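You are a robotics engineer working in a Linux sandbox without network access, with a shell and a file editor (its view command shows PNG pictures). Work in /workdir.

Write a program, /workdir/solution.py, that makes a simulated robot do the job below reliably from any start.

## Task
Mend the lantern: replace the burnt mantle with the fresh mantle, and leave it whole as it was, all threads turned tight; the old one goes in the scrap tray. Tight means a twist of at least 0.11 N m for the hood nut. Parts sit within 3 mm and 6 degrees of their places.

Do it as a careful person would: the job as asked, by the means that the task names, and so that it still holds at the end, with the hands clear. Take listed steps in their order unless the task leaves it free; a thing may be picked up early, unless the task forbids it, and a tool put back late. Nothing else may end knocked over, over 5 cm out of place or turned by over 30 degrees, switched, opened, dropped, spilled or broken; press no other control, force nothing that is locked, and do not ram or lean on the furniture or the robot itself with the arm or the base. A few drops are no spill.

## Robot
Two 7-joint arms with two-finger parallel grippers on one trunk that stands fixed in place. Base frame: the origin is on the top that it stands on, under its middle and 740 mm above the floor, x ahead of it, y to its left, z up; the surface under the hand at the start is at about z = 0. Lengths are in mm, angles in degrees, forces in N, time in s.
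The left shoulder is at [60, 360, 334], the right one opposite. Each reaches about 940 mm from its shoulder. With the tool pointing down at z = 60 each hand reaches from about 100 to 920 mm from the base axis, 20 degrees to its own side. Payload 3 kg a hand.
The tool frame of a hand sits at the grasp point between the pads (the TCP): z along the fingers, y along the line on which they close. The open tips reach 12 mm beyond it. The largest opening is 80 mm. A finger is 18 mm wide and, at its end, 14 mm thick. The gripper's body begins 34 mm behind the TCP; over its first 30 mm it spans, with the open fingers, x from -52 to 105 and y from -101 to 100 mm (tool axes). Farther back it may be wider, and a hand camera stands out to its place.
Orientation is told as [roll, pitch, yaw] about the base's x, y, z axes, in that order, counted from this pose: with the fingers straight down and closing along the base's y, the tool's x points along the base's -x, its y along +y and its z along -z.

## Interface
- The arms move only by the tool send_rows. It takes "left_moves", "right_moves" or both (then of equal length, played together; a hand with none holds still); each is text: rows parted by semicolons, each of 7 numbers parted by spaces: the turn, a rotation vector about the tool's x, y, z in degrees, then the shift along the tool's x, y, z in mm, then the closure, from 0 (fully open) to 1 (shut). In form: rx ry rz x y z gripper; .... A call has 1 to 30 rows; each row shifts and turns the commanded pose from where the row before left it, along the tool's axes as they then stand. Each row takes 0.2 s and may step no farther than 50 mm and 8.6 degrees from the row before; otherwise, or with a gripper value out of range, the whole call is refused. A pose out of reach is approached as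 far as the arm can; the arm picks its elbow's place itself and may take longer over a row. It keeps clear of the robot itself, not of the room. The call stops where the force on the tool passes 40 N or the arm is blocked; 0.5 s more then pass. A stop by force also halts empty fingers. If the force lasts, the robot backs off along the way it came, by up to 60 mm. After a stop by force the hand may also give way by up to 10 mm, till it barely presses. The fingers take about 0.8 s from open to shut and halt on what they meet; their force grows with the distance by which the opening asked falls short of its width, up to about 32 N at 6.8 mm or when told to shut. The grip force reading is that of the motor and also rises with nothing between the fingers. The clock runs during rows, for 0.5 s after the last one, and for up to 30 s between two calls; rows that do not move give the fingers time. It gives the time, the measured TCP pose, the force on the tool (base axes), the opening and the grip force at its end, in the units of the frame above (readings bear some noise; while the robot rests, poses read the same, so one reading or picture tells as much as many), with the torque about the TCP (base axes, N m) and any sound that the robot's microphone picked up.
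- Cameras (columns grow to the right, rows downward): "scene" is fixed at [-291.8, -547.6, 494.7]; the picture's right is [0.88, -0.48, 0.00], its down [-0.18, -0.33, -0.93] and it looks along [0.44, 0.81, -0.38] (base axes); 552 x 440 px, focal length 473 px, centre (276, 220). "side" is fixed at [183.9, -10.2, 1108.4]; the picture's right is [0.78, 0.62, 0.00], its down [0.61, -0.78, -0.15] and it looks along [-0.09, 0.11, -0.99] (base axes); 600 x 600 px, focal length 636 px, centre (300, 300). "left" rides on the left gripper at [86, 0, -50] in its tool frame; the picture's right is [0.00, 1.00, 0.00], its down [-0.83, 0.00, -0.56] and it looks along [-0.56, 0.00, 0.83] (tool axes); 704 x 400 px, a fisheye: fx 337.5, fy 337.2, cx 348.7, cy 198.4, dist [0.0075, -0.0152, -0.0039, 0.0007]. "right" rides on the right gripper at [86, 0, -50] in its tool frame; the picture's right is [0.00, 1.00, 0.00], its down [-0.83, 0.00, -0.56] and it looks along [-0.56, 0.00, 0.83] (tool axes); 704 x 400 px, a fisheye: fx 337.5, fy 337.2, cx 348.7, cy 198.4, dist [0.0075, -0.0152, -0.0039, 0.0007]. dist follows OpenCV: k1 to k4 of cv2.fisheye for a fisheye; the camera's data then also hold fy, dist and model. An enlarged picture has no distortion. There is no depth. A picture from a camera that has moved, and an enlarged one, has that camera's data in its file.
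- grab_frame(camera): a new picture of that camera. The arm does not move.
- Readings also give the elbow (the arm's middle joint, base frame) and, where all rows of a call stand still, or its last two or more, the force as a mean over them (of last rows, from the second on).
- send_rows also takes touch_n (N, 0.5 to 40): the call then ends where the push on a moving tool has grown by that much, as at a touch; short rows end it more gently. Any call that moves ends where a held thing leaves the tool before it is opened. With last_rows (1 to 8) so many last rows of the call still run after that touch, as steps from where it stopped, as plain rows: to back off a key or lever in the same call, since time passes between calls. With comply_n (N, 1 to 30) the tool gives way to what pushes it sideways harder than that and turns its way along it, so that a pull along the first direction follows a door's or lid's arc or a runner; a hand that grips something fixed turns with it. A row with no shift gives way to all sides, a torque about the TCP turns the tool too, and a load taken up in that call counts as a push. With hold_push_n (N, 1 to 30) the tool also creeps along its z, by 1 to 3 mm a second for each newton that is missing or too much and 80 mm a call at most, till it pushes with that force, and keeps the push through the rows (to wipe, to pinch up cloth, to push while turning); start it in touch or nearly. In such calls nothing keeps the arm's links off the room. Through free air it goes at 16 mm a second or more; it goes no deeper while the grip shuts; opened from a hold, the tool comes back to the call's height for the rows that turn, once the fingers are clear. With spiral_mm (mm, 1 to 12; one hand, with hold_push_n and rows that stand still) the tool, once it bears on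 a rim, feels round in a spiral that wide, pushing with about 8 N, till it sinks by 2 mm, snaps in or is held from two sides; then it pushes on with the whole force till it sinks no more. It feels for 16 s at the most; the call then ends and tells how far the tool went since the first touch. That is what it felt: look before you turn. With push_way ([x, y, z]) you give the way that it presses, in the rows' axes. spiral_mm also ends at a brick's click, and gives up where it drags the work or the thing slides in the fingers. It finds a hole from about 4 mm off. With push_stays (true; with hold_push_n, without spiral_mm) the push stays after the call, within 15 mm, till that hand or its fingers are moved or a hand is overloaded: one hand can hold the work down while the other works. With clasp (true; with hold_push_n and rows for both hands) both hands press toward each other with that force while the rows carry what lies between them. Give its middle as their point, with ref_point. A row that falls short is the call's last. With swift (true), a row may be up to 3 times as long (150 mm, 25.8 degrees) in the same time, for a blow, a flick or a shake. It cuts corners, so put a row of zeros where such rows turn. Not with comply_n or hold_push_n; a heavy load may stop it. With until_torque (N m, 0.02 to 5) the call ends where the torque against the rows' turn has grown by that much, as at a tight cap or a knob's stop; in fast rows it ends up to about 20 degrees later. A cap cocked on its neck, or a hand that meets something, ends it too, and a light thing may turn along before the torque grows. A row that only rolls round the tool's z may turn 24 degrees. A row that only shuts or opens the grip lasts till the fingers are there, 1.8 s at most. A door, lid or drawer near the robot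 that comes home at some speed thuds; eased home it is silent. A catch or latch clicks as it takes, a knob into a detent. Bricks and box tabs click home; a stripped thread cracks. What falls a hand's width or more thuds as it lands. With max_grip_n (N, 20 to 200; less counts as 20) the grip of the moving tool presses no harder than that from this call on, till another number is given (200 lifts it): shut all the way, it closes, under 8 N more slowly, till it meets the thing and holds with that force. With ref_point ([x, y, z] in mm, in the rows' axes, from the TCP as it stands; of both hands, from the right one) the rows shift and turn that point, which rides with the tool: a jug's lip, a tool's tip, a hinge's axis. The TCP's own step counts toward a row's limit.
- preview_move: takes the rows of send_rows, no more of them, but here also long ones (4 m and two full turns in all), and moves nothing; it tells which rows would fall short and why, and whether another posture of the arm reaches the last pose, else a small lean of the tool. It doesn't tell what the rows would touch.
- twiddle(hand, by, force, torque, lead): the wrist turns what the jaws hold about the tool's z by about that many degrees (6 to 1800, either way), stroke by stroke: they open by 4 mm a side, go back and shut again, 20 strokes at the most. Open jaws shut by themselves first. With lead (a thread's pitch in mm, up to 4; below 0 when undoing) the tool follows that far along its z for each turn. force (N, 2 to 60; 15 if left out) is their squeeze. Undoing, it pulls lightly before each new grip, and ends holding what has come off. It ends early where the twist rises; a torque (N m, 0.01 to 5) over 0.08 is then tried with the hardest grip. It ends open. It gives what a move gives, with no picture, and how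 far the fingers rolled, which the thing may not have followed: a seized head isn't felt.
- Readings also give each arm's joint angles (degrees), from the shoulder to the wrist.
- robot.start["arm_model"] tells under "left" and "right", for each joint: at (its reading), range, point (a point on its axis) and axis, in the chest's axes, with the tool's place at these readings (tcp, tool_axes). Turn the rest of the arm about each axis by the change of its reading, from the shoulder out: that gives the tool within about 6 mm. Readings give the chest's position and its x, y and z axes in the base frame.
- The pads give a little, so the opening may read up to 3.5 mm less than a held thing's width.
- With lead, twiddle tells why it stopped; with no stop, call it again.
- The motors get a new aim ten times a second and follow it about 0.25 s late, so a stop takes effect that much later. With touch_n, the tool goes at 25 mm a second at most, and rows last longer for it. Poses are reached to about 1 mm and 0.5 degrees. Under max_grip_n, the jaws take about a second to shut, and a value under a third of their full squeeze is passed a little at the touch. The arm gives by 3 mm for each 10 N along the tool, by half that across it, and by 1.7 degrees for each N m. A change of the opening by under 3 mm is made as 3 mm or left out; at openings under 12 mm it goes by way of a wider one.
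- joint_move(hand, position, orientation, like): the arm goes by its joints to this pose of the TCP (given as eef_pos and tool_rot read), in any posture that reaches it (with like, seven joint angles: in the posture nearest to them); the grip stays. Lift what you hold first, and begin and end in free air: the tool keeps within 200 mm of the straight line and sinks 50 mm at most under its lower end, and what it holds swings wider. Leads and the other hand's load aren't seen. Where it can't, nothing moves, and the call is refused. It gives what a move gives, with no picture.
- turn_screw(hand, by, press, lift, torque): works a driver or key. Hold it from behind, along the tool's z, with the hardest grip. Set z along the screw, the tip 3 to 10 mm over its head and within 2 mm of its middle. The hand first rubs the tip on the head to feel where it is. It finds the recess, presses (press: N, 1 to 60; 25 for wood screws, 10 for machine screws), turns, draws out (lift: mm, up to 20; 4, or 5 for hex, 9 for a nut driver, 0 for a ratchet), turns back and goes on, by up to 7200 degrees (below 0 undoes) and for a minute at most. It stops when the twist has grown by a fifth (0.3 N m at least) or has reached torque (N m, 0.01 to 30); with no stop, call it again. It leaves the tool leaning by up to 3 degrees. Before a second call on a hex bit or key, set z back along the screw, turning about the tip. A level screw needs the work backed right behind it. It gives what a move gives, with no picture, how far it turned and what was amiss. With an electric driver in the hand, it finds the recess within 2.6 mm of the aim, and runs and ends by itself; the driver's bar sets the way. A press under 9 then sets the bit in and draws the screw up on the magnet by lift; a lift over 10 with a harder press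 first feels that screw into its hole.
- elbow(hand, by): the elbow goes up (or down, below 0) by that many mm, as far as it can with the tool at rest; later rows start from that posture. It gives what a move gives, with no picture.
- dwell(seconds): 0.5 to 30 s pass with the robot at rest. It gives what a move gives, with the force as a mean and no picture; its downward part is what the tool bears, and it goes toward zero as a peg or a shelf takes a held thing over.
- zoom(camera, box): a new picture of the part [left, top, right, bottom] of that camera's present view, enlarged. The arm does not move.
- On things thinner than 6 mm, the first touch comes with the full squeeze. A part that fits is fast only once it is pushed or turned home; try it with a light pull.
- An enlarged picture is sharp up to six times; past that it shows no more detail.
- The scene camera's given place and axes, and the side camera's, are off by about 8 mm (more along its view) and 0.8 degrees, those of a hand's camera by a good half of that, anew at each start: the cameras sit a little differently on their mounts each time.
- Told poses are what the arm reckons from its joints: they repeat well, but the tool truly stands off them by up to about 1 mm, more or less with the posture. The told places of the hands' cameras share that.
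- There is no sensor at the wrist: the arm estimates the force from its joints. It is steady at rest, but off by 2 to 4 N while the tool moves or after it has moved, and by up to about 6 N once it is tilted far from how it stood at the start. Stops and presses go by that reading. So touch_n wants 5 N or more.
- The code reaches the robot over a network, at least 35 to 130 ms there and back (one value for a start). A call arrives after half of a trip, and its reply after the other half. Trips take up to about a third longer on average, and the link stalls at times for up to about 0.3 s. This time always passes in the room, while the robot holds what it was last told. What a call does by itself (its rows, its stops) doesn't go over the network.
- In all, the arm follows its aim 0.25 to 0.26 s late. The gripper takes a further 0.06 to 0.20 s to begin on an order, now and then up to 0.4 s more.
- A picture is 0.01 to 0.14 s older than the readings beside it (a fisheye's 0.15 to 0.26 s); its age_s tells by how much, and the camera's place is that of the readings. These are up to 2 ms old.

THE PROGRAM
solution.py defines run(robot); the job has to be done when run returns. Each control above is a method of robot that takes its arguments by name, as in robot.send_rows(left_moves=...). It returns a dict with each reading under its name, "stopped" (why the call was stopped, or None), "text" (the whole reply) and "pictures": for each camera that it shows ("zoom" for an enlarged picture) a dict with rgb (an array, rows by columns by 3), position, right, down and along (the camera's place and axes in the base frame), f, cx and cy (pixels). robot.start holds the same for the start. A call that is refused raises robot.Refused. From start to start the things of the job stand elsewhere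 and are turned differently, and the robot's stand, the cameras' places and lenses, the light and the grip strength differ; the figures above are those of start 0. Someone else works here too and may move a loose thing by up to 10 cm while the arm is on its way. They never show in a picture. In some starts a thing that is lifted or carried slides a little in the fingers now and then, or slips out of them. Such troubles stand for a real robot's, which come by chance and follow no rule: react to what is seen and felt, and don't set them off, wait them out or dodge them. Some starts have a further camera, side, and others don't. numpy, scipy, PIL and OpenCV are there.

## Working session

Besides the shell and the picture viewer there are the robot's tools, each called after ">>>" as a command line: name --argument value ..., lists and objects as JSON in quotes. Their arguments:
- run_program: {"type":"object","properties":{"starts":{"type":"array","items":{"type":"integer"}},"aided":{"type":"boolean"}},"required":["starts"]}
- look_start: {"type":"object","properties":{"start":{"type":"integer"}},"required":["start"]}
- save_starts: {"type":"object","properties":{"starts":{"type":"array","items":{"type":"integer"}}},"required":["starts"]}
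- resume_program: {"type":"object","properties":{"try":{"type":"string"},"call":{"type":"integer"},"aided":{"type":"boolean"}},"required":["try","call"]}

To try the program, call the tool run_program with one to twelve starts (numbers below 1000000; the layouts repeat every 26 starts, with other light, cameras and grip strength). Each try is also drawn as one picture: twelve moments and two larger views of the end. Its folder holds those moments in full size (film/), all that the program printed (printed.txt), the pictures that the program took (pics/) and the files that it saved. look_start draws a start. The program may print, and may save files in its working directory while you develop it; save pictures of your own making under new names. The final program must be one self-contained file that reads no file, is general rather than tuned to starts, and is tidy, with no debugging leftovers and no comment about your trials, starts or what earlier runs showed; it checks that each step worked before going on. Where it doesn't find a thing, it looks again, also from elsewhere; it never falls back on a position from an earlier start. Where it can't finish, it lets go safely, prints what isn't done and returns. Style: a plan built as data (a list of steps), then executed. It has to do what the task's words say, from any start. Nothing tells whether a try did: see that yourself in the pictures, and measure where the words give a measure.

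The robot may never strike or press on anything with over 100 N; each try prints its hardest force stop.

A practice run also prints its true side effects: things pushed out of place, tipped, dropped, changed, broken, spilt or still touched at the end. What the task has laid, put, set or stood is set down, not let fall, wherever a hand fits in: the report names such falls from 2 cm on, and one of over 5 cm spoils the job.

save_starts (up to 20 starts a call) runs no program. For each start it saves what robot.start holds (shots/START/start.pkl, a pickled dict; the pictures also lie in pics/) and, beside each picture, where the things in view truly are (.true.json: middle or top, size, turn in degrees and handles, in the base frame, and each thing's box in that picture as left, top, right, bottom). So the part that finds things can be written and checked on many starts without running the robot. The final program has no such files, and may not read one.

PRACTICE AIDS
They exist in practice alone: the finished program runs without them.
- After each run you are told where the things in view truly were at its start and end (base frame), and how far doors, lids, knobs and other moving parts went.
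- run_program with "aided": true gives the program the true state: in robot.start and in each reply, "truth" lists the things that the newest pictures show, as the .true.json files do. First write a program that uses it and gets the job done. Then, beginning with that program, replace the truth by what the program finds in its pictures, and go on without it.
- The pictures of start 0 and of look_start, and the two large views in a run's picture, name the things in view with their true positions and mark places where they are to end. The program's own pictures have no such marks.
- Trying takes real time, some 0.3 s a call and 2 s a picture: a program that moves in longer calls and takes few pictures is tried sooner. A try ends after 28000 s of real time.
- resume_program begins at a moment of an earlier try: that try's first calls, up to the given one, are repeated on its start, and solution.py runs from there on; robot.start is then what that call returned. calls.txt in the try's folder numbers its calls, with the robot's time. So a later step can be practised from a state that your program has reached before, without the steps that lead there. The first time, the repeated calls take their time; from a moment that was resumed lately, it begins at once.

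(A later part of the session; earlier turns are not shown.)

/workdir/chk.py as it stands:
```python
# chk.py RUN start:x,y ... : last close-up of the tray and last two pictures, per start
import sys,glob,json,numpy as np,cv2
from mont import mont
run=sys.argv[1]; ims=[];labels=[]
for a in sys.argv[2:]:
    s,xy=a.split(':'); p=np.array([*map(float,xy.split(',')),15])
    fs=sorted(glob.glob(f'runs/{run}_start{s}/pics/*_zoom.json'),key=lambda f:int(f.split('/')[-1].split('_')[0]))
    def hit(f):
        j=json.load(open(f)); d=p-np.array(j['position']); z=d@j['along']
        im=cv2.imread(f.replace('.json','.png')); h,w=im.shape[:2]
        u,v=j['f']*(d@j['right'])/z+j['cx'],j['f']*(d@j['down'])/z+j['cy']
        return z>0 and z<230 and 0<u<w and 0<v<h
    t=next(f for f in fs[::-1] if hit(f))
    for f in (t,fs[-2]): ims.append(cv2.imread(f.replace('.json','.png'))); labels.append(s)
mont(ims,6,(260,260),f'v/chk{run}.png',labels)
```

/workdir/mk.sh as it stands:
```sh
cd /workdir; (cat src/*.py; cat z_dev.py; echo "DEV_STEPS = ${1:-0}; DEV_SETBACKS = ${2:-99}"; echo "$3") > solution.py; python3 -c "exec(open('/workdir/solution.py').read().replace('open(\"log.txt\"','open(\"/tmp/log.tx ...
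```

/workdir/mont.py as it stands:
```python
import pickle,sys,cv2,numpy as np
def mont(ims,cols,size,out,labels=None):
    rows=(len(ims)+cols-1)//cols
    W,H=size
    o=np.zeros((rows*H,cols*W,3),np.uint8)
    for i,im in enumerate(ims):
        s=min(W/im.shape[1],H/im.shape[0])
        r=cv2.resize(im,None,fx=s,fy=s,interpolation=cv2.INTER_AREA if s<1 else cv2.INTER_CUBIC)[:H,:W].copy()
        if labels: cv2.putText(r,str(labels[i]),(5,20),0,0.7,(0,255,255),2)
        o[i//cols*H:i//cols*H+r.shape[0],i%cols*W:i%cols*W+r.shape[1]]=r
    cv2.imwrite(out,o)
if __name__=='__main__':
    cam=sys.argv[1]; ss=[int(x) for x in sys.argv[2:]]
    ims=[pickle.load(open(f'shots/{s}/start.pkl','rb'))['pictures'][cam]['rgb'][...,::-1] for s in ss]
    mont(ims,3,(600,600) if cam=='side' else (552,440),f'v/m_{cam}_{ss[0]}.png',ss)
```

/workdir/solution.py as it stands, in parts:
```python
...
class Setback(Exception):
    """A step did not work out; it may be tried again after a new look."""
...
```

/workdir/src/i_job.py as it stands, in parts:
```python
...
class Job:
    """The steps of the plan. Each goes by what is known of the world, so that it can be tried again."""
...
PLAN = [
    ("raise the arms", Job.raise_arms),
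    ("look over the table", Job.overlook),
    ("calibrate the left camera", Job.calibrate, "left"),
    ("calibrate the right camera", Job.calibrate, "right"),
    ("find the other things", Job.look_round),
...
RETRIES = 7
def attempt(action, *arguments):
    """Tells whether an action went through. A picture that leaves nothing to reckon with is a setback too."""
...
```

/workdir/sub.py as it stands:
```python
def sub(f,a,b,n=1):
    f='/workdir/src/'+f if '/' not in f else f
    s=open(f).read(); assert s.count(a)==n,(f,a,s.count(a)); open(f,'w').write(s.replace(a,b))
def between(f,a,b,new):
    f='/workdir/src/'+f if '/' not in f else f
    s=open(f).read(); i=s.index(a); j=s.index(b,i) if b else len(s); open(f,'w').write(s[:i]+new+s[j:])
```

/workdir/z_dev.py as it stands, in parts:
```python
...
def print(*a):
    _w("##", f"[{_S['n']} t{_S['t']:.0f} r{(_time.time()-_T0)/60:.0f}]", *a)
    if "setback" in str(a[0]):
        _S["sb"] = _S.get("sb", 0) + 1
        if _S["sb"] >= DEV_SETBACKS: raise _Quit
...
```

View /workdir/v/end057.png

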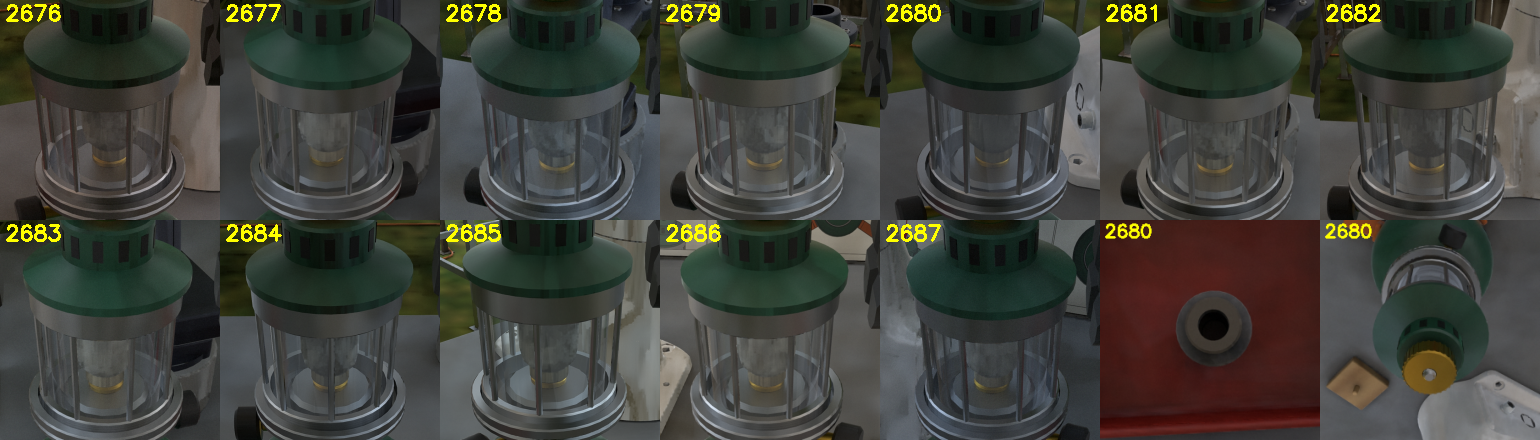

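```bash
cd /workdir && ./mk.sh 0 99 "$(cat z_res.py; echo 'PLAN[4:] = [("m", _mended), *PLAN[-2:]]')"
```

```text
ok
```

>>> resume_program --try "051_start2636" --call 688 --aided false

```text
start 2636: the program ran to its end; ended at 1240 s after 104 calls; force stops 0; side effects: none; picture: runs/058_start2636/film.png
truly, at the start (base frame, mm): fresh mantle middle [139.0, 139.0, 19.0], turned 123.0 degrees; lantern globe middle [190.0, -150.0, 157.0], turned -90.0 degrees; globe guard middle [190.0, -150.0, 158.0], turned -90.0 degrees; lantern hood middle [190.0, -150.0, 198.0], turned -90.0 degrees; hood nut middle [190.0, -150.0, 216.0], turned -90.0 degrees; burnt mantle middle [190.0, -150.0, 159.0], turned -90.0 degrees; scrap tray inside top [282.0, -407.0, 4.0], turned -58.0 degrees; leaflet middle [559.0, 97.0, 133.0], turned -93.0 degrees
truly, at the end (base frame, mm): fresh mantle middle [192.0, -145.0, 161.0], turned 143.0 degrees; lantern globe middle [190.0, -150.0, 157.0], turned -93.0 degrees; globe guard middle [190.0, -152.0, 158.0], turned -94.0 degrees; lantern hood middle [189.0, -151.0, 198.0], turned -90.0 degrees; hood nut middle [190.0, -151.0, 216.0], turned -65.0 degrees; burnt mantle middle [295.0, -399.0, 23.0], turned -60.0 degrees; scrap tray inside top [282.0, -407.0, 4.0], turned -58.0 degrees
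setbacks 8 ## [102 t1240 r24] not done: see that the fresh mantle has stayed on its seat; withdraw the hands
```

```bash
cd /workdir && cat > e.py <<'EOF'
from sub import *
between('i_job.py','def run(robot):',None,'''def carry_out(job, step, *arguments):
    """Tells whether a step went through, at once or after recovering from setbacks."""
    retries = (attempt(job.recover) and attempt(step, job, *arguments) for _ in range(RETRIES))
    return attempt(step, job, *arguments) or any(retries)


def run(robot):
    job = Job(robot)
    for number, (what, *step) in enumerate(PLAN):
        print(what)
        if not carry_out(job, *step):
            attempt(job.let_go)
            attempt(job.withdraw)
            print("not done:", "; ".join(entry[0] for entry in PLAN[number:]))
            return
    print("the lantern is mended")
''')
EOF
python3 e.py; cat src/*.py > clean059.py; cp clean059.py solution.py; rm -rf src_bak059; cp -r src src_bak059; tail -58 solution.py; awk 'length>130' solution.py | wc -l; grep -n 'open(\|pickle\|truth\|import ' solution.py; python3 -m pyflakes solution.py 2>/dev/null; python3 - <<'EOF'
import solution as s
class J:
    n=0; r=0
    def recover(self): self.r+=1
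def step(j,k):
    j.n+=1
    if j.n<k: raise s.Setback('x')
import io,contextlib
for k in (1,3,8,9):
    j=J()
    with contextlib.redirect_stdout(io.StringIO()): ok=s.carry_out(j,step,k)
    print(k,ok,j.n,j.r)
EOF
```

```text
    def withdraw(self):
        self.crew.withdraw()


PLAN = [
    ("raise the arms", Job.raise_arms),
    ("look over the table", Job.overlook),
    ("calibrate the left camera", Job.calibrate, "left"),
    ("calibrate the right camera", Job.calibrate, "right"),
    ("find the other things", Job.look_round),
    ("note where the lantern stands", Job.note_stand),
    ("clear the way for the fresh mantle", Job.clear_way),
    ("unscrew the nut", Job.unscrew),
    ("take off the nut", Job.take_off, NUT),
    ("take off the hood", Job.take_off, HOOD),
    ("take off the guard", Job.take_off, GUARD),
    ("take off the globe", Job.take_off, GLOBE),
    ("put the burnt mantle in the scrap tray", Job.scrap, BURNT),
    ("put on the fresh mantle", Job.put_on, FRESH),
    ("put on the globe", Job.put_on, GLOBE),
    ("put on the guard", Job.put_on, GUARD),
    ("put on the hood", Job.put_on, HOOD),
    ("put on the nut", Job.put_on, NUT),
    ("tighten the nut", Job.tighten),
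    ("put the lantern back where it stood", Job.put_lantern_back),
    ("see that the fresh mantle has stayed on its seat", Job.inspect),
    ("withdraw the hands", Job.withdraw),
]
RETRIES = 7


def attempt(action, *arguments):
    """Tells whether an action went through. A picture that leaves nothing to reckon with is a setback too."""
    try:
        action(*arguments)
    except (Setback, LookupError, ValueError) as setback:
        print(f"  setback: {setback}")
        return False
    return True


def carry_out(job, step, *arguments):
    """Tells whether a step went through, at once or after recovering from setbacks."""
    retries = (attempt(job.recover) and attempt(step, job, *arguments) for _ in range(RETRIES))
    return attempt(step, job, *arguments) or any(retries)


def run(robot):
    job = Job(robot)
    for number, (what, *step) in enumerate(PLAN):
        print(what)
        if not carry_out(job, *step):
            attempt(job.let_go)
            attempt(job.withdraw)
            print("not done:", "; ".join(entry[0] for entry in PLAN[number:]))
            return
    print("the lantern is mended")
0
7:from contextlib import contextmanager, suppress
8:from dataclasses import dataclass, replace
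9:from functools import cached_property
10:from itertools import cycle, product
12:import cv2
13:import numpy as np
14:from scipy import ndimage, optimize
15:from scipy.sparse.csgraph import dijkstra
16:from scipy.spatial.transform import Rotation
1118:    def open(self, width):
1213:                    hand.open(route.gape)
1666:            hand.open(route.gape)
1683:        hand.open(route.opening)
1782:            hand.open(route.opening)
1811:        hand.open(route.opening)
1970:                hand.open(hand.read("grip_width") + 12)
1 True 1 0
3 True 3 2
8 True 8 7
9 False 8 7
```

>>> run_program --starts '[2688,2689,2690,2691,2692,2693,2694,2695,2696,2697,2698,2699]' --aided false

```text
start 2688: the program ran to its end; ended at 1108 s after 747 calls; force stops 0; side effects: none; picture: runs/059_start2688/film.png
truly, at the start (base frame, mm): fresh mantle middle [139.0, 139.0, 19.0], turned 123.0 degrees; lantern globe middle [190.0, -150.0, 157.0], turned -90.0 degrees; globe guard middle [190.0, -150.0, 158.0], turned -90.0 degrees; lantern hood middle [190.0, -150.0, 198.0], turned -90.0 degrees; hood nut middle [190.0, -150.0, 216.0], turned -90.0 degrees; burnt mantle middle [190.0, -150.0, 159.0], turned -90.0 degrees; scrap tray inside top [282.0, -407.0, 4.0], turned -58.0 degrees; leaflet middle [559.0, 97.0, 133.0], turned -93.0 degrees
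truly, at the end (base frame, mm): fresh mantle middle [188.0, -150.0, 159.0], turned 141.0 degrees; lantern globe middle [189.0, -150.0, 157.0], turned -57.0 degrees; globe guard middle [188.0, -151.0, 158.0], turned -86.0 degrees; lantern hood middle [188.0, -150.0, 198.0], turned -92.0 degrees; hood nut middle [189.0, -150.0, 216.0], turned -44.0 degrees; burnt mantle middle [294.0, -399.0, 23.0], turned -79.0 degrees; scrap tray inside top [282.0, -407.0, 4.0], turned -58.0 degrees
raise the arms
look over the table
calibrate the left camera
calibrate the right camera
find the other things
note where the lantern stands
clear the way for the fresh mantle
unscrew the nut
take off the nut
take off the hood
take off the guard
  setback: the left arm stopped: stopped in row 9 (left hand): the held thing left the tool; the commanded pose is now the measured one
  setback: the left arm stopped: stopped in row 6 (left hand): the held thing left the tool; the commanded pose is now the measured one
take off the globe
put the burnt mantle in the scrap tray
put on the fresh mantle
put on the globe
  setback: the right arm stopped: stopped in row 4 (right hand): the held thing left the tool; the commanded pose is now the measured one
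put on the guard
put on the hood
put on the nut
tighten the nut
  its twist rose by 0.13 N m
put the lantern back where it stood
see that the fresh mantle has stayed on its seat
withdraw the hands
the lantern is mended

start 2689: the program ran to its end; ended at 1056 s after 747 calls; force stops 0; side effects: none; picture: runs/059_start2689/film.png
truly, at the start (base frame, mm): fresh mantle middle [249.0, 262.0, 19.0], turned -177.0 degrees; lantern globe middle [190.0, 50.0, 157.0], turned -90.0 degrees; globe guard middle [190.0, 50.0, 158.0], turned -90.0 degrees; lantern hood middle [190.0, 50.0, 198.0], turned -90.0 degrees; hood nut middle [190.0, 50.0, 216.0], turned -90.0 degrees; burnt mantle middle [190.0, 50.0, 159.0], turned -90.0 degrees; scrap tray inside top [200.0, -232.0, 4.0], turned -65.0 degrees; leaflet middle [452.0, 374.0, 133.0], turned -98.0 degrees
truly, at the end (base frame, mm): fresh mantle middle [188.0, 49.0, 159.0], turned -78.0 degrees; lantern globe middle [189.0, 49.0, 157.0], turned -89.0 degrees; globe guard middle [188.0, 49.0, 158.0], turned -91.0 degrees; lantern hood middle [188.0, 49.0, 198.0], turned -90.0 degrees; hood nut middle [189.0, 49.0, 216.0], turned -1.0 degrees; scrap tray inside top [200.0, -232.0, 4.0], turned -65.0 degrees
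raise the arms
look over the table
calibrate the left camera
calibrate the right camera
find the other things
note where the lantern stands
clear the way for the fresh mantle
unscrew the nut
take off the nut
take off the hood
take off the guard
take off the globe
put the burnt mantle in the scrap tray
put on the fresh mantle
put on the globe
put on the guard
put on the hood
put on the nut
tighten the nut
  its twist rose by 0.14 N m
put the lantern back where it stood
see that the fresh mantle has stayed on its seat
withdraw the hands
the lantern is mended

start 2690: the program ran to its end; ended at 1510 s after 912 calls; force stops 0; side effects: none; picture: runs/059_start2690/film.png
truly, at the start (base frame, mm): fresh mantle middle [153.0, 254.0, 19.0], turned -5.0 degrees; globe guard middle [140.0, 0.0, 158.0], turned -90.0 degrees; lantern hood middle [140.0, 0.0, 198.0], turned -90.0 degrees; hood nut middle [140.0, 0.0, 216.0], turned -90.0 degrees; scrap tray inside top [20.0, -195.0, 4.0], turned -110.0 degrees; leaflet middle [552.0, 199.0, 133.0], turned -91.0 degrees
truly, at the end (base frame, mm): fresh mantle middle [147.0, -1.0, 159.0], turned 35.0 degrees; lantern globe middle [147.0, -2.0, 157.0], turned 115.0 degrees; globe guard middle [147.0, -2.0, 158.0], turned -86.0 degrees; lantern hood middle [147.0, -1.0, 198.0], turned -87.0 degrees; hood nut middle [147.0, -1.0, 216.0], turned -55.0 degrees; burnt mantle middle [20.0, -193.0, 23.0], turned -26.0 degrees; scrap tray inside top [20.0, -195.0, 4.0], turned -110.0 degrees
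raise the arms
look over the table
calibrate the left camera
calibrate the right camera
find the other things
note where the lantern stands
clear the way for the fresh mantle
unscrew the nut
take off the nut
take off the hood
take off the guard
take off the globe
  setback: the right arm stopped: stopped in row 8 (right hand): the held thing left the tool; the commanded pose is now the measured one
put the burnt mantle in the scrap tray
put on the fresh mantle
put on the globe
  setback: the globe is not where it was expected
put on the guard
put on the hood
  setback: the right arm stopped: stopped in row 4 (right hand): the held thing left the tool; the commanded pose is now the measured one
put on the nut
  setback: the right arm finds no way to its rest
tighten the nut
  its twist rose by 0.12 N m
put the lantern back where it stood
see that the fresh mantle has stayed on its seat
withdraw the hands
the lantern is mended

start 2691: the program ran to its end; ended at 1099 s after 748 calls; force stops 0; side effects: none; picture: runs/059_start2691/film.png
truly, at the start (base frame, mm): fresh mantle middle [289.0, 180.0, 19.0], turned 94.0 degrees; lantern globe middle [190.0, 50.0, 157.0], turned -90.0 degrees; globe guard middle [190.0, 50.0, 158.0], turned -90.0 degrees; lantern hood middle [190.0, 50.0, 198.0], turned -90.0 degrees; hood nut middle [190.0, 50.0, 216.0], turned -90.0 degrees; burnt mantle middle [190.0, 50.0, 159.0], turned -90.0 degrees; scrap tray inside top [281.0, -177.0, 4.0], turned -106.0 degrees; leaflet middle [580.0, 281.0, 133.0], turned -96.0 degrees
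truly, at the end (base frame, mm): fresh mantle middle [189.0, 48.0, 159.0], turned 21.0 degrees; lantern globe middle [190.0, 48.0, 157.0], turned -89.0 degrees; globe guard middle [190.0, 48.0, 158.0], turned -91.0 degrees; lantern hood middle [190.0, 48.0, 198.0], turned -91.0 degrees; hood nut middle [190.0, 47.0, 216.0], turned -48.0 degrees; burnt mantle middle [295.0, -182.0, 23.0], turned -59.0 degrees; scrap tray inside top [281.0, -177.0, 4.0], turned -106.0 degrees
raise the arms
look over the table
calibrate the left camera
calibrate the right camera
find the other things
note where the lantern stands
clear the way for the fresh mantle
unscrew the nut
take off the nut
take off the hood
take off the guard
take off the globe
put the burnt mantle in the scrap tray
put on the fresh mantle
  setback: the fresh mantle is not where it was expected
put on the globe
put on the guard
put on the hood
put on the nut
tighten the nut
  its twist rose by 0.12 N m
put the lantern back where it stood
see that the fresh mantle has stayed on its seat
withdraw the hands
the lantern is mended

start 2692: the program ran to its end; ended at 1035 s after 691 calls; force stops 0; side effects: none; picture: runs/059_start2692/film.png
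truly, at the start (base frame, mm): fresh mantle middle [243.0, -217.0, 19.0], turned -72.0 degrees; lantern globe middle [160.0, 0.0, 157.0], turned 90.0 degrees; globe guard middle [160.0, 0.0, 158.0], turned 90.0 degrees; lantern hood middle [160.0, 0.0, 198.0], turned 90.0 degrees; hood nut middle [160.0, 0.0, 216.0], turned 90.0 degrees; burnt mantle middle [160.0, 0.0, 159.0], turned 90.0 degrees; scrap tray inside top [185.0, 201.0, 4.0], turned 104.0 degrees
truly, at the end (base frame, mm): fresh mantle middle [159.0, -2.0, 159.0], turned -101.0 degrees; lantern globe middle [158.0, -2.0, 157.0], turned 92.0 degrees; globe guard middle [158.0, -3.0, 158.0], turned 94.0 degrees; lantern hood middle [158.0, -2.0, 198.0], turned 92.0 degrees; hood nut middle [159.0, -2.0, 216.0], turned 126.0 degrees; burnt mantle middle [197.0, 203.0, 23.0], turned 59.0 degrees; scrap tray inside top [185.0, 201.0, 4.0], turned 104.0 degrees
raise the arms
look over the table
calibrate the left camera
calibrate the right camera
find the other things
note where the lantern stands
clear the way for the fresh mantle
unscrew the nut
take off the nut
take off the hood
take off the guard
take off the globe
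put the burnt mantle in the scrap tray
put on the fresh mantle
put on the globe
put on the guard
put on the hood
put on the nut
tighten the nut
  its twist rose by 0.15 N m
put the lantern back where it stood
see that the fresh mantle has stayed on its seat
withdraw the hands
the lantern is mended

start 2693: the program ran to its end; ended at 1175 s after 806 calls; force stops 0; side effects: none; picture: runs/059_start2693/film.png
truly, at the start (base frame, mm): fresh mantle middle [232.0, 66.0, 19.0], turned -45.0 degrees; lantern globe middle [190.0, -50.0, 157.0], turned -90.0 degrees; globe guard middle [190.0, -50.0, 158.0], turned -90.0 degrees; lantern hood middle [190.0, -50.0, 198.0], turned -90.0 degrees; hood nut middle [190.0, -50.0, 216.0], turned -90.0 degrees; burnt mantle middle [190.0, -50.0, 159.0], turned -90.0 degrees; scrap tray inside top [265.0, -231.0, 4.0], turned -99.0 degrees; leaflet middle [551.0, 234.0, 133.0], turned -82.0 degrees
truly, at the end (base frame, mm): fresh mantle middle [193.0, -47.0, 159.0], turned -51.0 degrees; lantern globe middle [193.0, -46.0, 157.0], turned -93.0 degrees; globe guard middle [193.0, -46.0, 158.0], turned -114.0 degrees; lantern hood middle [194.0, -47.0, 198.0], turned -114.0 degrees; hood nut middle [193.0, -46.0, 216.0], turned -49.0 degrees; burnt mantle middle [285.0, -235.0, 23.0], turned -117.0 degrees; scrap tray inside top [265.0, -231.0, 4.0], turned -99.0 degrees
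raise the arms
look over the table
calibrate the left camera
calibrate the right camera
find the other things
note where the lantern stands
clear the way for the fresh mantle
unscrew the nut
take off the nut
take off the hood
  setback: the right arm stopped: stopped in row 8 (right hand): the held thing left the tool; the commanded pose is now the measured one
take off the guard
take off the globe
put the burnt mantle in the scrap tray
put on the fresh mantle
put on the globe
put on the guard
  setback: the right arm stopped: stopped in row 5 (right hand): the held thing left the tool; the commanded pose is now the measured one
put on the hood
put on the nut
tighten the nut
  setback: the left arm did not get to its posture: None
  its twist rose by 0.14 N m
put the lantern back where it stood
see that the fresh mantle has stayed on its seat
withdraw the hands
the lantern is mended

start 2694: the program ran to its end; ended at 1622 s after 1110 calls; force stops 0; side effects: none; picture: runs/059_start2694/film.png
truly, at the start (base frame, mm): fresh mantle middle [188.0, 304.0, 19.0], turned -175.0 degrees; lantern globe middle [190.0, 150.0, 157.0], turned -90.0 degrees; globe guard middle [190.0, 150.0, 158.0], turned -90.0 degrees; lantern hood middle [190.0, 150.0, 198.0], turned -90.0 degrees; hood nut middle [190.0, 150.0, 216.0], turned -90.0 degrees; burnt mantle middle [190.0, 150.0, 159.0], turned -90.0 degrees; scrap tray inside top [171.0, -72.0, 4.0], turned -119.0 degrees; leaflet middle [445.0, 446.0, 133.0], turned -98.0 degrees; mantle block middle [180.0, 350.0, 13.0], turned -90.0 degrees
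truly, at the end (base frame, mm): fresh mantle middle [189.0, 150.0, 159.0], turned 127.0 degrees; lantern globe middle [189.0, 150.0, 157.0], turned -91.0 degrees; globe guard middle [189.0, 149.0, 158.0], turned 127.0 degrees; lantern hood middle [189.0, 150.0, 198.0], turned -93.0 degrees; hood nut middle [190.0, 150.0, 216.0], turned 14.0 degrees; burnt mantle middle [184.0, -79.0, 23.0], turned -63.0 degrees; scrap tray inside top [171.0, -72.0, 4.0], turned -119.0 degrees
raise the arms
look over the table
calibrate the left camera
calibrate the right camera
find the other things
note where the lantern stands
clear the way for the fresh mantle
unscrew the nut
take off the nut
take off the hood
take off the guard
  setback: the right arm stopped: stopped in row 14 (right hand): the held thing left the tool; the commanded pose is now the measured one
take off the globe
put the burnt mantle in the scrap tray
put on the fresh mantle
put on the globe
put on the guard
  setback: the left arm stopped: stopped in row 1 (left hand): the held thing left the tool; the commanded pose is now the measured one
put on the hood
put on the nut
tighten the nut
  its twist rose by 0.13 N m
put the lantern back where it stood
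see that the fresh mantle has stayed on its seat
withdraw the hands
the lantern is mended

start 2695: the program ran to its end; ended at 1125 s after 727 calls; force stops 0; side effects: none; picture: runs/059_start2695/film.png
truly, at the start (base frame, mm): fresh mantle middle [209.0, 302.0, 19.0], turned -16.0 degrees; lantern globe middle [190.0, 50.0, 157.0], turned -90.0 degrees; globe guard middle [190.0, 50.0, 158.0], turned -90.0 degrees; lantern hood middle [190.0, 50.0, 198.0], turned -90.0 degrees; hood nut middle [190.0, 50.0, 216.0], turned -90.0 degrees; burnt mantle middle [190.0, 50.0, 159.0], turned -90.0 degrees; scrap tray inside top [211.0, -204.0, 4.0], turned -65.0 degrees; leaflet middle [540.0, 210.0, 133.0], turned -81.0 degrees
truly, at the end (base frame, mm): fresh mantle middle [191.0, 56.0, 159.0], turned -67.0 degrees; lantern globe middle [192.0, 55.0, 157.0], turned -89.0 degrees; globe guard middle [192.0, 56.0, 158.0], turned -87.0 degrees; lantern hood middle [192.0, 55.0, 198.0], turned -89.0 degrees; hood nut middle [192.0, 55.0, 216.0], turned -36.0 degrees; burnt mantle middle [225.0, -197.0, 23.0], turned -97.0 degrees; scrap tray inside top [211.0, -204.0, 4.0], turned -65.0 degrees
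raise the arms
look over the table
calibrate the left camera
calibrate the right camera
find the other things
note where the lantern stands
clear the way for the fresh mantle
unscrew the nut
take off the nut
take off the hood
take off the guard
take off the globe
put the burnt mantle in the scrap tray
put on the fresh mantle
put on the globe
put on the guard
put on the hood
put on the nut
tighten the nut
  its twist rose by 0.12 N m
put the lantern back where it stood
see that the fresh mantle has stayed on its seat
withdraw the hands
the lantern is mended

start 2696: the program ran to its end; ended at 1061 s after 729 calls; force stops 0; side effects: none; picture: runs/059_start2696/film.png
truly, at the start (base frame, mm): fresh mantle middle [299.0, 343.0, 19.0], turned 46.0 degrees; lantern globe middle [240.0, 200.0, 157.0], turned -90.0 degrees; globe guard middle [240.0, 200.0, 158.0], turned -90.0 degrees; lantern hood middle [240.0, 200.0, 198.0], turned -90.0 degrees; hood nut middle [240.0, 200.0, 216.0], turned -90.0 degrees; burnt mantle middle [240.0, 200.0, 159.0], turned -90.0 degrees; scrap tray inside top [143.0, -46.0, 4.0], turned -54.0 degrees; leaflet middle [440.0, 604.0, 133.0], turned -101.0 degrees; mantle block middle [230.0, 400.0, 13.0], turned -90.0 degrees
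truly, at the end (base frame, mm): fresh mantle middle [241.0, 203.0, 159.0], turned 3.0 degrees; lantern globe middle [240.0, 203.0, 157.0], turned -88.0 degrees; globe guard middle [241.0, 204.0, 158.0], turned -92.0 degrees; lantern hood middle [241.0, 204.0, 198.0], turned -90.0 degrees; hood nut middle [241.0, 204.0, 216.0], turned -54.0 degrees; scrap tray inside top [143.0, -46.0, 4.0], turned -54.0 degrees
raise the arms
look over the table
calibrate the left camera
calibrate the right camera
find the other things
note where the lantern stands
clear the way for the fresh mantle
unscrew the nut
take off the nut
take off the hood
take off the guard
take off the globe
put the burnt mantle in the scrap tray
put on the fresh mantle
put on the globe
put on the guard
put on the hood
put on the nut
tighten the nut
  its twist rose by 0.15 N m
put the lantern back where it stood
see that the fresh mantle has stayed on its seat
withdraw the hands
the lantern is mended

start 2697: the program ran to its end; ended at 1218 s after 770 calls; force stops 0; side effects: none; picture: runs/059_start2697/film.png
truly, at the start (base frame, mm): fresh mantle middle [164.0, 35.0, 12.0], turned -34.0 degrees; lantern globe middle [254.0, 170.0, 157.0], turned 45.0 degrees; globe guard middle [254.0, 170.0, 158.0], turned 45.0 degrees; lantern hood middle [254.0, 170.0, 198.0], turned 45.0 degrees; hood nut middle [254.0, 170.0, 216.0], turned 45.0 degrees; burnt mantle middle [254.0, 170.0, 159.0], turned 45.0 degrees; scrap tray inside top [409.0, 302.0, 4.0], turned 34.0 degrees
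truly, at the end (base frame, mm): 
raise the arms
look over the table
calibrate the left camera
calibrate the right camera
  setback: joint_move was refused: it found no way there; nothing moved
find the other things
note where the lantern stands
clear the way for the fresh mantle
  setback: the right arm did not get to its posture: None
unscrew the nut
take off the nut
take off the hood
take off the guard
take off the globe
put the burnt mantle in the scrap tray
put on the fresh mantle
put on the globe
put on the guard
put on the hood
put on the nut
tighten the nut
  its twist rose by 0.12 N m
put the lantern back where it stood
see that the fresh mantle has stayed on its seat
withdraw the hands
the lantern is mended

start 2698: the program ran to its end; ended at 1421 s after 1044 calls; force stops 0; side effects: none; picture: runs/059_start2698/film.png
truly, at the start (base frame, mm): fresh mantle middle [163.0, 80.0, 19.0], turned 17.0 degrees; lantern globe middle [240.0, -150.0, 157.0], turned -90.0 degrees; globe guard middle [240.0, -150.0, 158.0], turned -90.0 degrees; lantern hood middle [240.0, -150.0, 198.0], turned -90.0 degrees; hood nut middle [240.0, -150.0, 216.0], turned -90.0 degrees; burnt mantle middle [240.0, -150.0, 159.0], turned -90.0 degrees; scrap tray inside top [262.0, -330.0, 4.0], turned -120.0 degrees; leaflet middle [581.0, 114.0, 133.0], turned -85.0 degrees; lantern base middle [259.0, -150.0, 113.0], turned -90.0 degrees
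truly, at the end (base frame, mm): fresh mantle middle [239.0, -154.0, 159.0], turned 17.0 degrees; lantern globe middle [240.0, -155.0, 157.0], turned -89.0 degrees; globe guard middle [239.0, -154.0, 158.0], turned -91.0 degrees; lantern hood middle [239.0, -154.0, 198.0], turned -86.0 degrees; hood nut middle [240.0, -154.0, 216.0], turned -68.0 degrees; scrap tray inside top [262.0, -330.0, 4.0], turned -120.0 degrees
raise the arms
look over the table
calibrate the left camera
calibrate the right camera
find the other things
note where the lantern stands
clear the way for the fresh mantle
unscrew the nut
take off the nut
take off the hood
take off the guard
  setback: the left arm stopped: stopped in row 5 (left hand): the held thing left the tool; the commanded pose is now the measured one
  setback: the guard was not found
take off the globe
put the burnt mantle in the scrap tray
put on the fresh mantle
put on the globe
put on the guard
put on the hood
put on the nut
tighten the nut
  its twist rose by 0.13 N m
put the lantern back where it stood
see that the fresh mantle has stayed on its seat
withdraw the hands
the lantern is mended

start 2699: the program ran to its end; ended at 1067 s after 719 calls; force stops 0; side effects: none; picture: runs/059_start2699/film.png
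truly, at the start (base frame, mm): fresh mantle middle [230.0, 273.0, 19.0], turned -39.0 degrees; lantern globe middle [190.0, 150.0, 157.0], turned -90.0 degrees; globe guard middle [190.0, 150.0, 158.0], turned -90.0 degrees; lantern hood middle [190.0, 150.0, 198.0], turned -90.0 degrees; hood nut middle [190.0, 150.0, 216.0], turned -90.0 degrees; burnt mantle middle [190.0, 150.0, 159.0], turned -90.0 degrees; scrap tray inside top [161.0, -97.0, 4.0], turned -58.0 degrees; leaflet middle [468.0, 426.0, 133.0], turned -95.0 degrees
truly, at the end (base frame, mm): fresh mantle middle [191.0, 153.0, 159.0], turned -29.0 degrees; lantern globe middle [192.0, 153.0, 157.0], turned -88.0 degrees; globe guard middle [192.0, 152.0, 158.0], turned -86.0 degrees; lantern hood middle [191.0, 153.0, 198.0], turned -92.0 degrees; hood nut middle [192.0, 152.0, 216.0], turned -72.0 degrees; burnt mantle middle [174.0, -88.0, 23.0], turned -104.0 degrees; scrap tray inside top [161.0, -97.0, 4.0], turned -58.0 degrees
raise the arms
look over the table
calibrate the left camera
calibrate the right camera
find the other things
note where the lantern stands
clear the way for the fresh mantle
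unscrew the nut
take off the nut
take off the hood
take off the guard
take off the globe
put the burnt mantle in the scrap tray
put on the fresh mantle
put on the globe
put on the guard
put on the hood
put on the nut
tighten the nut
  its twist rose by 0.12 N m
put the lantern back where it stood
see that the fresh mantle has stayed on its seat
withdraw the hands
the lantern is mended
```

```bash
cd /workdir; python3 chk.py 059 2689:200,-232 2696:143,-46 2698:262,-330 2697:409,302 && python3 - <<'EOF'
import glob,cv2,numpy as np
from mont import mont
ims=[];lab=[]
for s in range(2688,2700):
    fs=sorted(glob.glob(f'runs/059_start{s}/pics/*_zoom.png'),key=lambda f:int(f.split('/')[-1].split('_')[0]))
    ims.append(cv2.imread(fs[-1])[::-1,::-1].copy());lab.append(s)
mont(ims,6,(260,260),'v/end059.png',lab)
cv2.imwrite('v/end059.png',np.vstack([cv2.imread('v/end059.png'),cv2.imread('v/chk059.png')]))
EOF
ls runs/059_start2698/pics | grep -v zoom | grep png | tr '\n' ' '
```

```text
000_left.png 000_right.png 000_scene.png 000_side.png 015_left.png 023_left.png 026_left.png 028_right.png 031_right.png 033_right.png 100_right.png 127_right.png 133_right.png 386_left.png 412_left.png 445_left.png 475_left.png 512_left.png 538_left.png 565_right.png 591_right.png 616_right.png 641_right.png 672_left.png 691_right.png 
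```

View /workdir/v/end059.png

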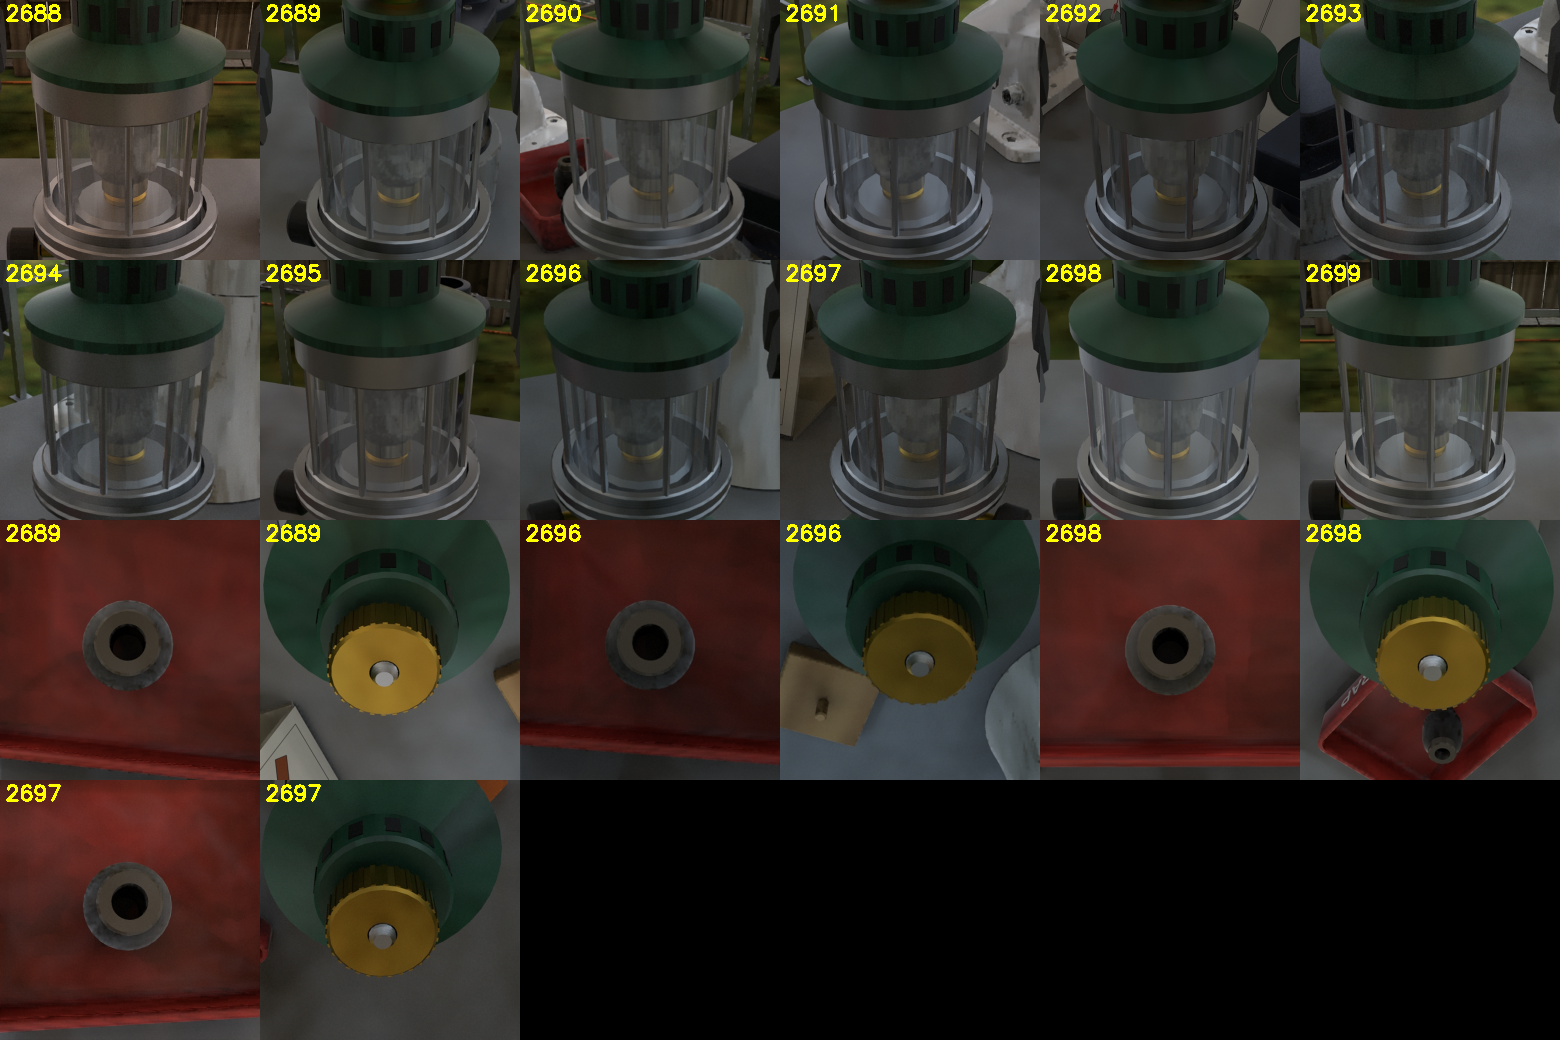

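View /workdir/runs/059_start2698/film.png

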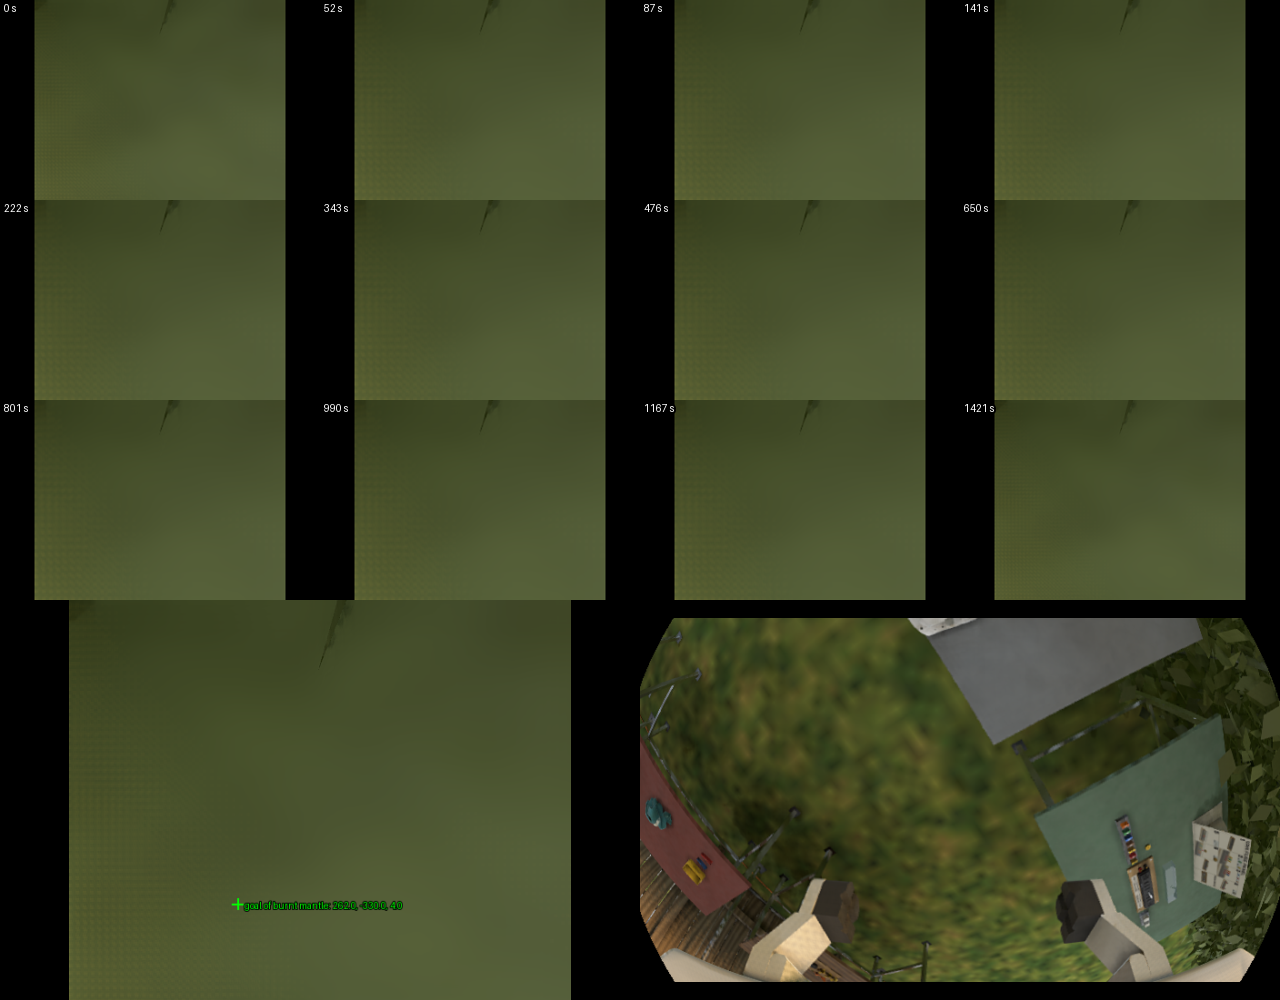

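```bash
cd /workdir && python3 - <<'EOF'
import glob,cv2,numpy as np
from mont import mont
fs=[f for f in sorted(glob.glob('runs/059_start2698/pics/*.png'),key=lambda f:int(f.split('/')[-1].split('_')[0])) if 'zoom' not in f and int(f.split('/')[-1].split('_')[0])>300]
mont([cv2.imread(f) for f in fs],3,(528,300),'v/g2698.png',[f.split('/')[-1][:-4] for f in fs])
fs=[f for f in sorted(glob.glob('runs/059_start2694/pics/*.png'),key=lambda f:int(f.split('/')[-1].split('_')[0])) if 'zoom' not in f and int(f.split('/')[-1].split('_')[0])>300]
print([f.split('/')[-1] for f in fs])
EOF
```

```text
['419_right.png', '441_right.png', '476_right.png', '511_right.png', '648_left.png', '670_left.png', '702_left.png', '734_left.png', '762_left.png', '785_left.png', '812_right.png', '834_right.png']
```

View /workdir/v/g2698.png

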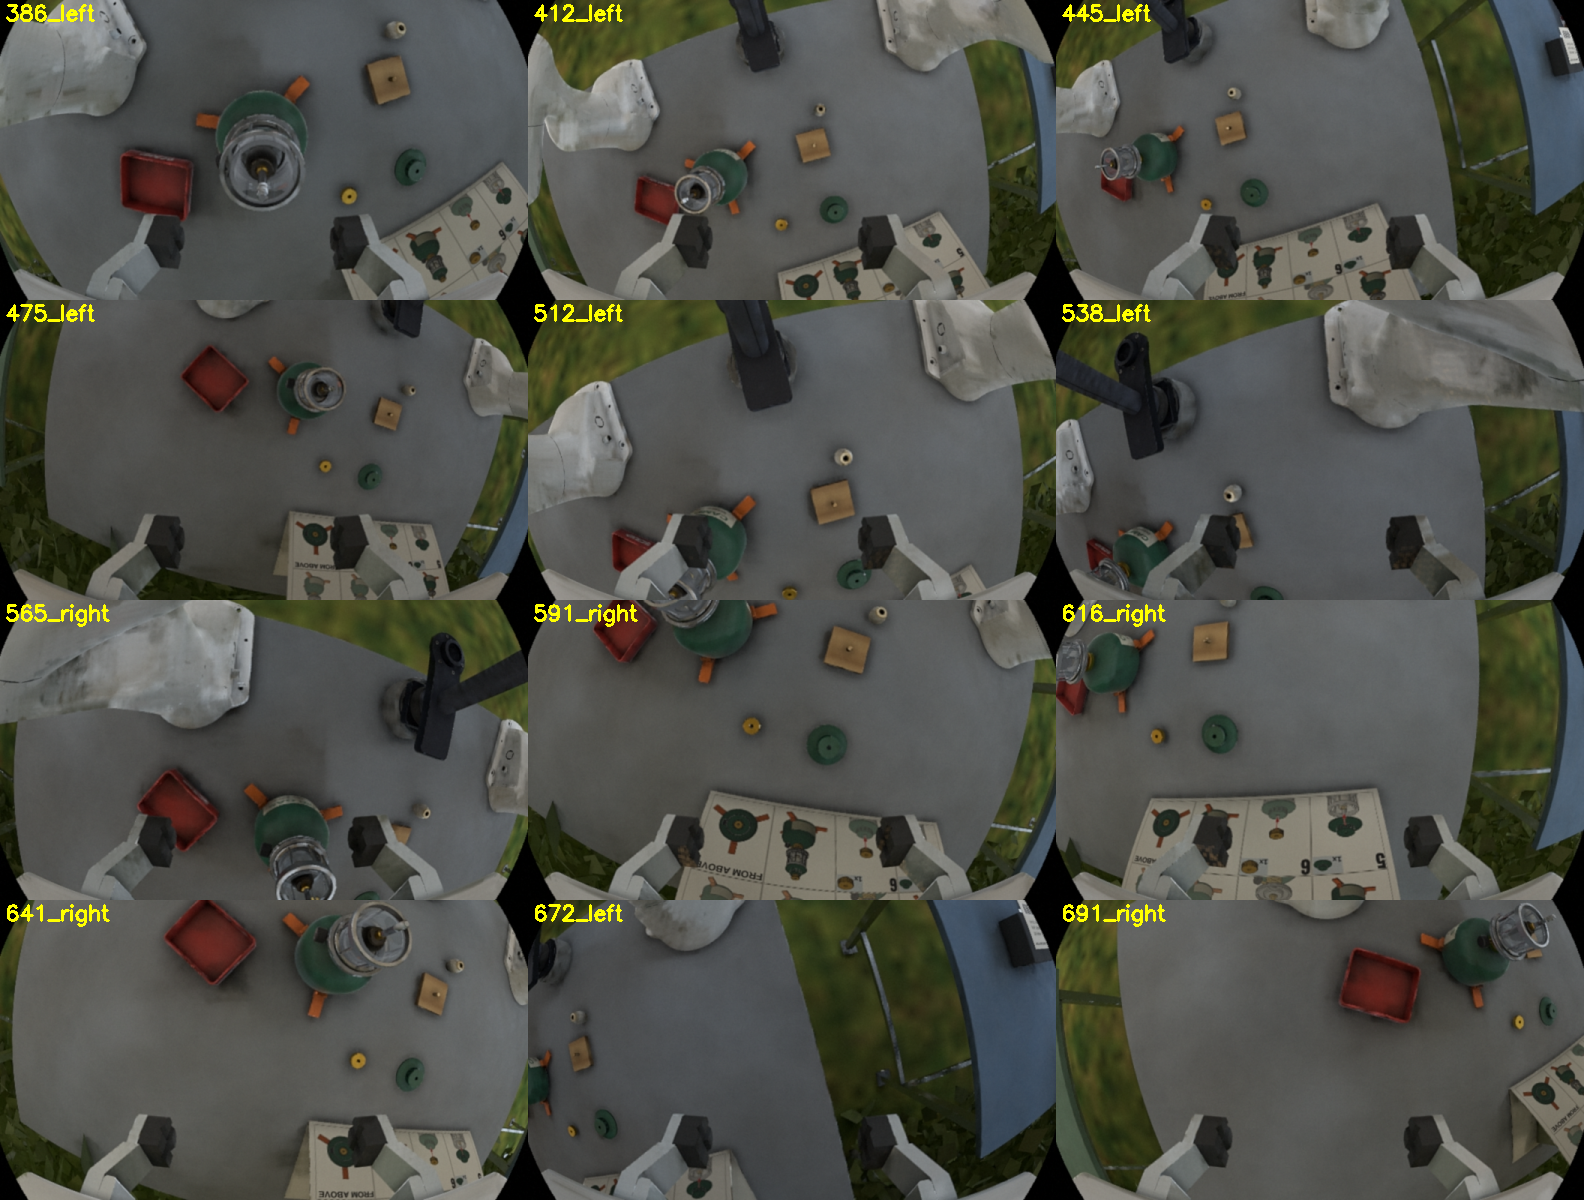

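```bash
cd /workdir && cmp solution.py runs/059_start2699/solution.py && cmp solution.py clean059.py && echo "same as tested"; wc -l solution.py; grep -n -i 'debug\|TODO\|trial run\|earlier run\|start [0-9]\|DEV_\|_log\|pickle\|truth' solution.py; python3 -c "import solution; print(len(solution.PLAN), 'steps')"; cat runs/059_*/printed.txt | grep setback | sed 's/.*held thing.*/slip/; s/the \(left\|right\) arm/an arm/' | sort | uniq -c; grep -l 'held thing' runs/059_*/printed.txt | wc -l; grep -h 'twist rose' runs/059_*/printed.txt | sort | sed -n '1p;$p'
```

```text
same as tested
2030 solution.py
22 steps
      2   setback: an arm did not get to its posture: None
      1   setback: an arm finds no way to its rest
      1   setback: joint_move was refused: it found no way there; nothing moved
      1   setback: the fresh mantle is not where it was expected
      1   setback: the globe is not where it was expected
      1   setback: the guard was not found
     10 slip
5
  its twist rose by 0.12 N m
  its twist rose by 0.15 N m
```

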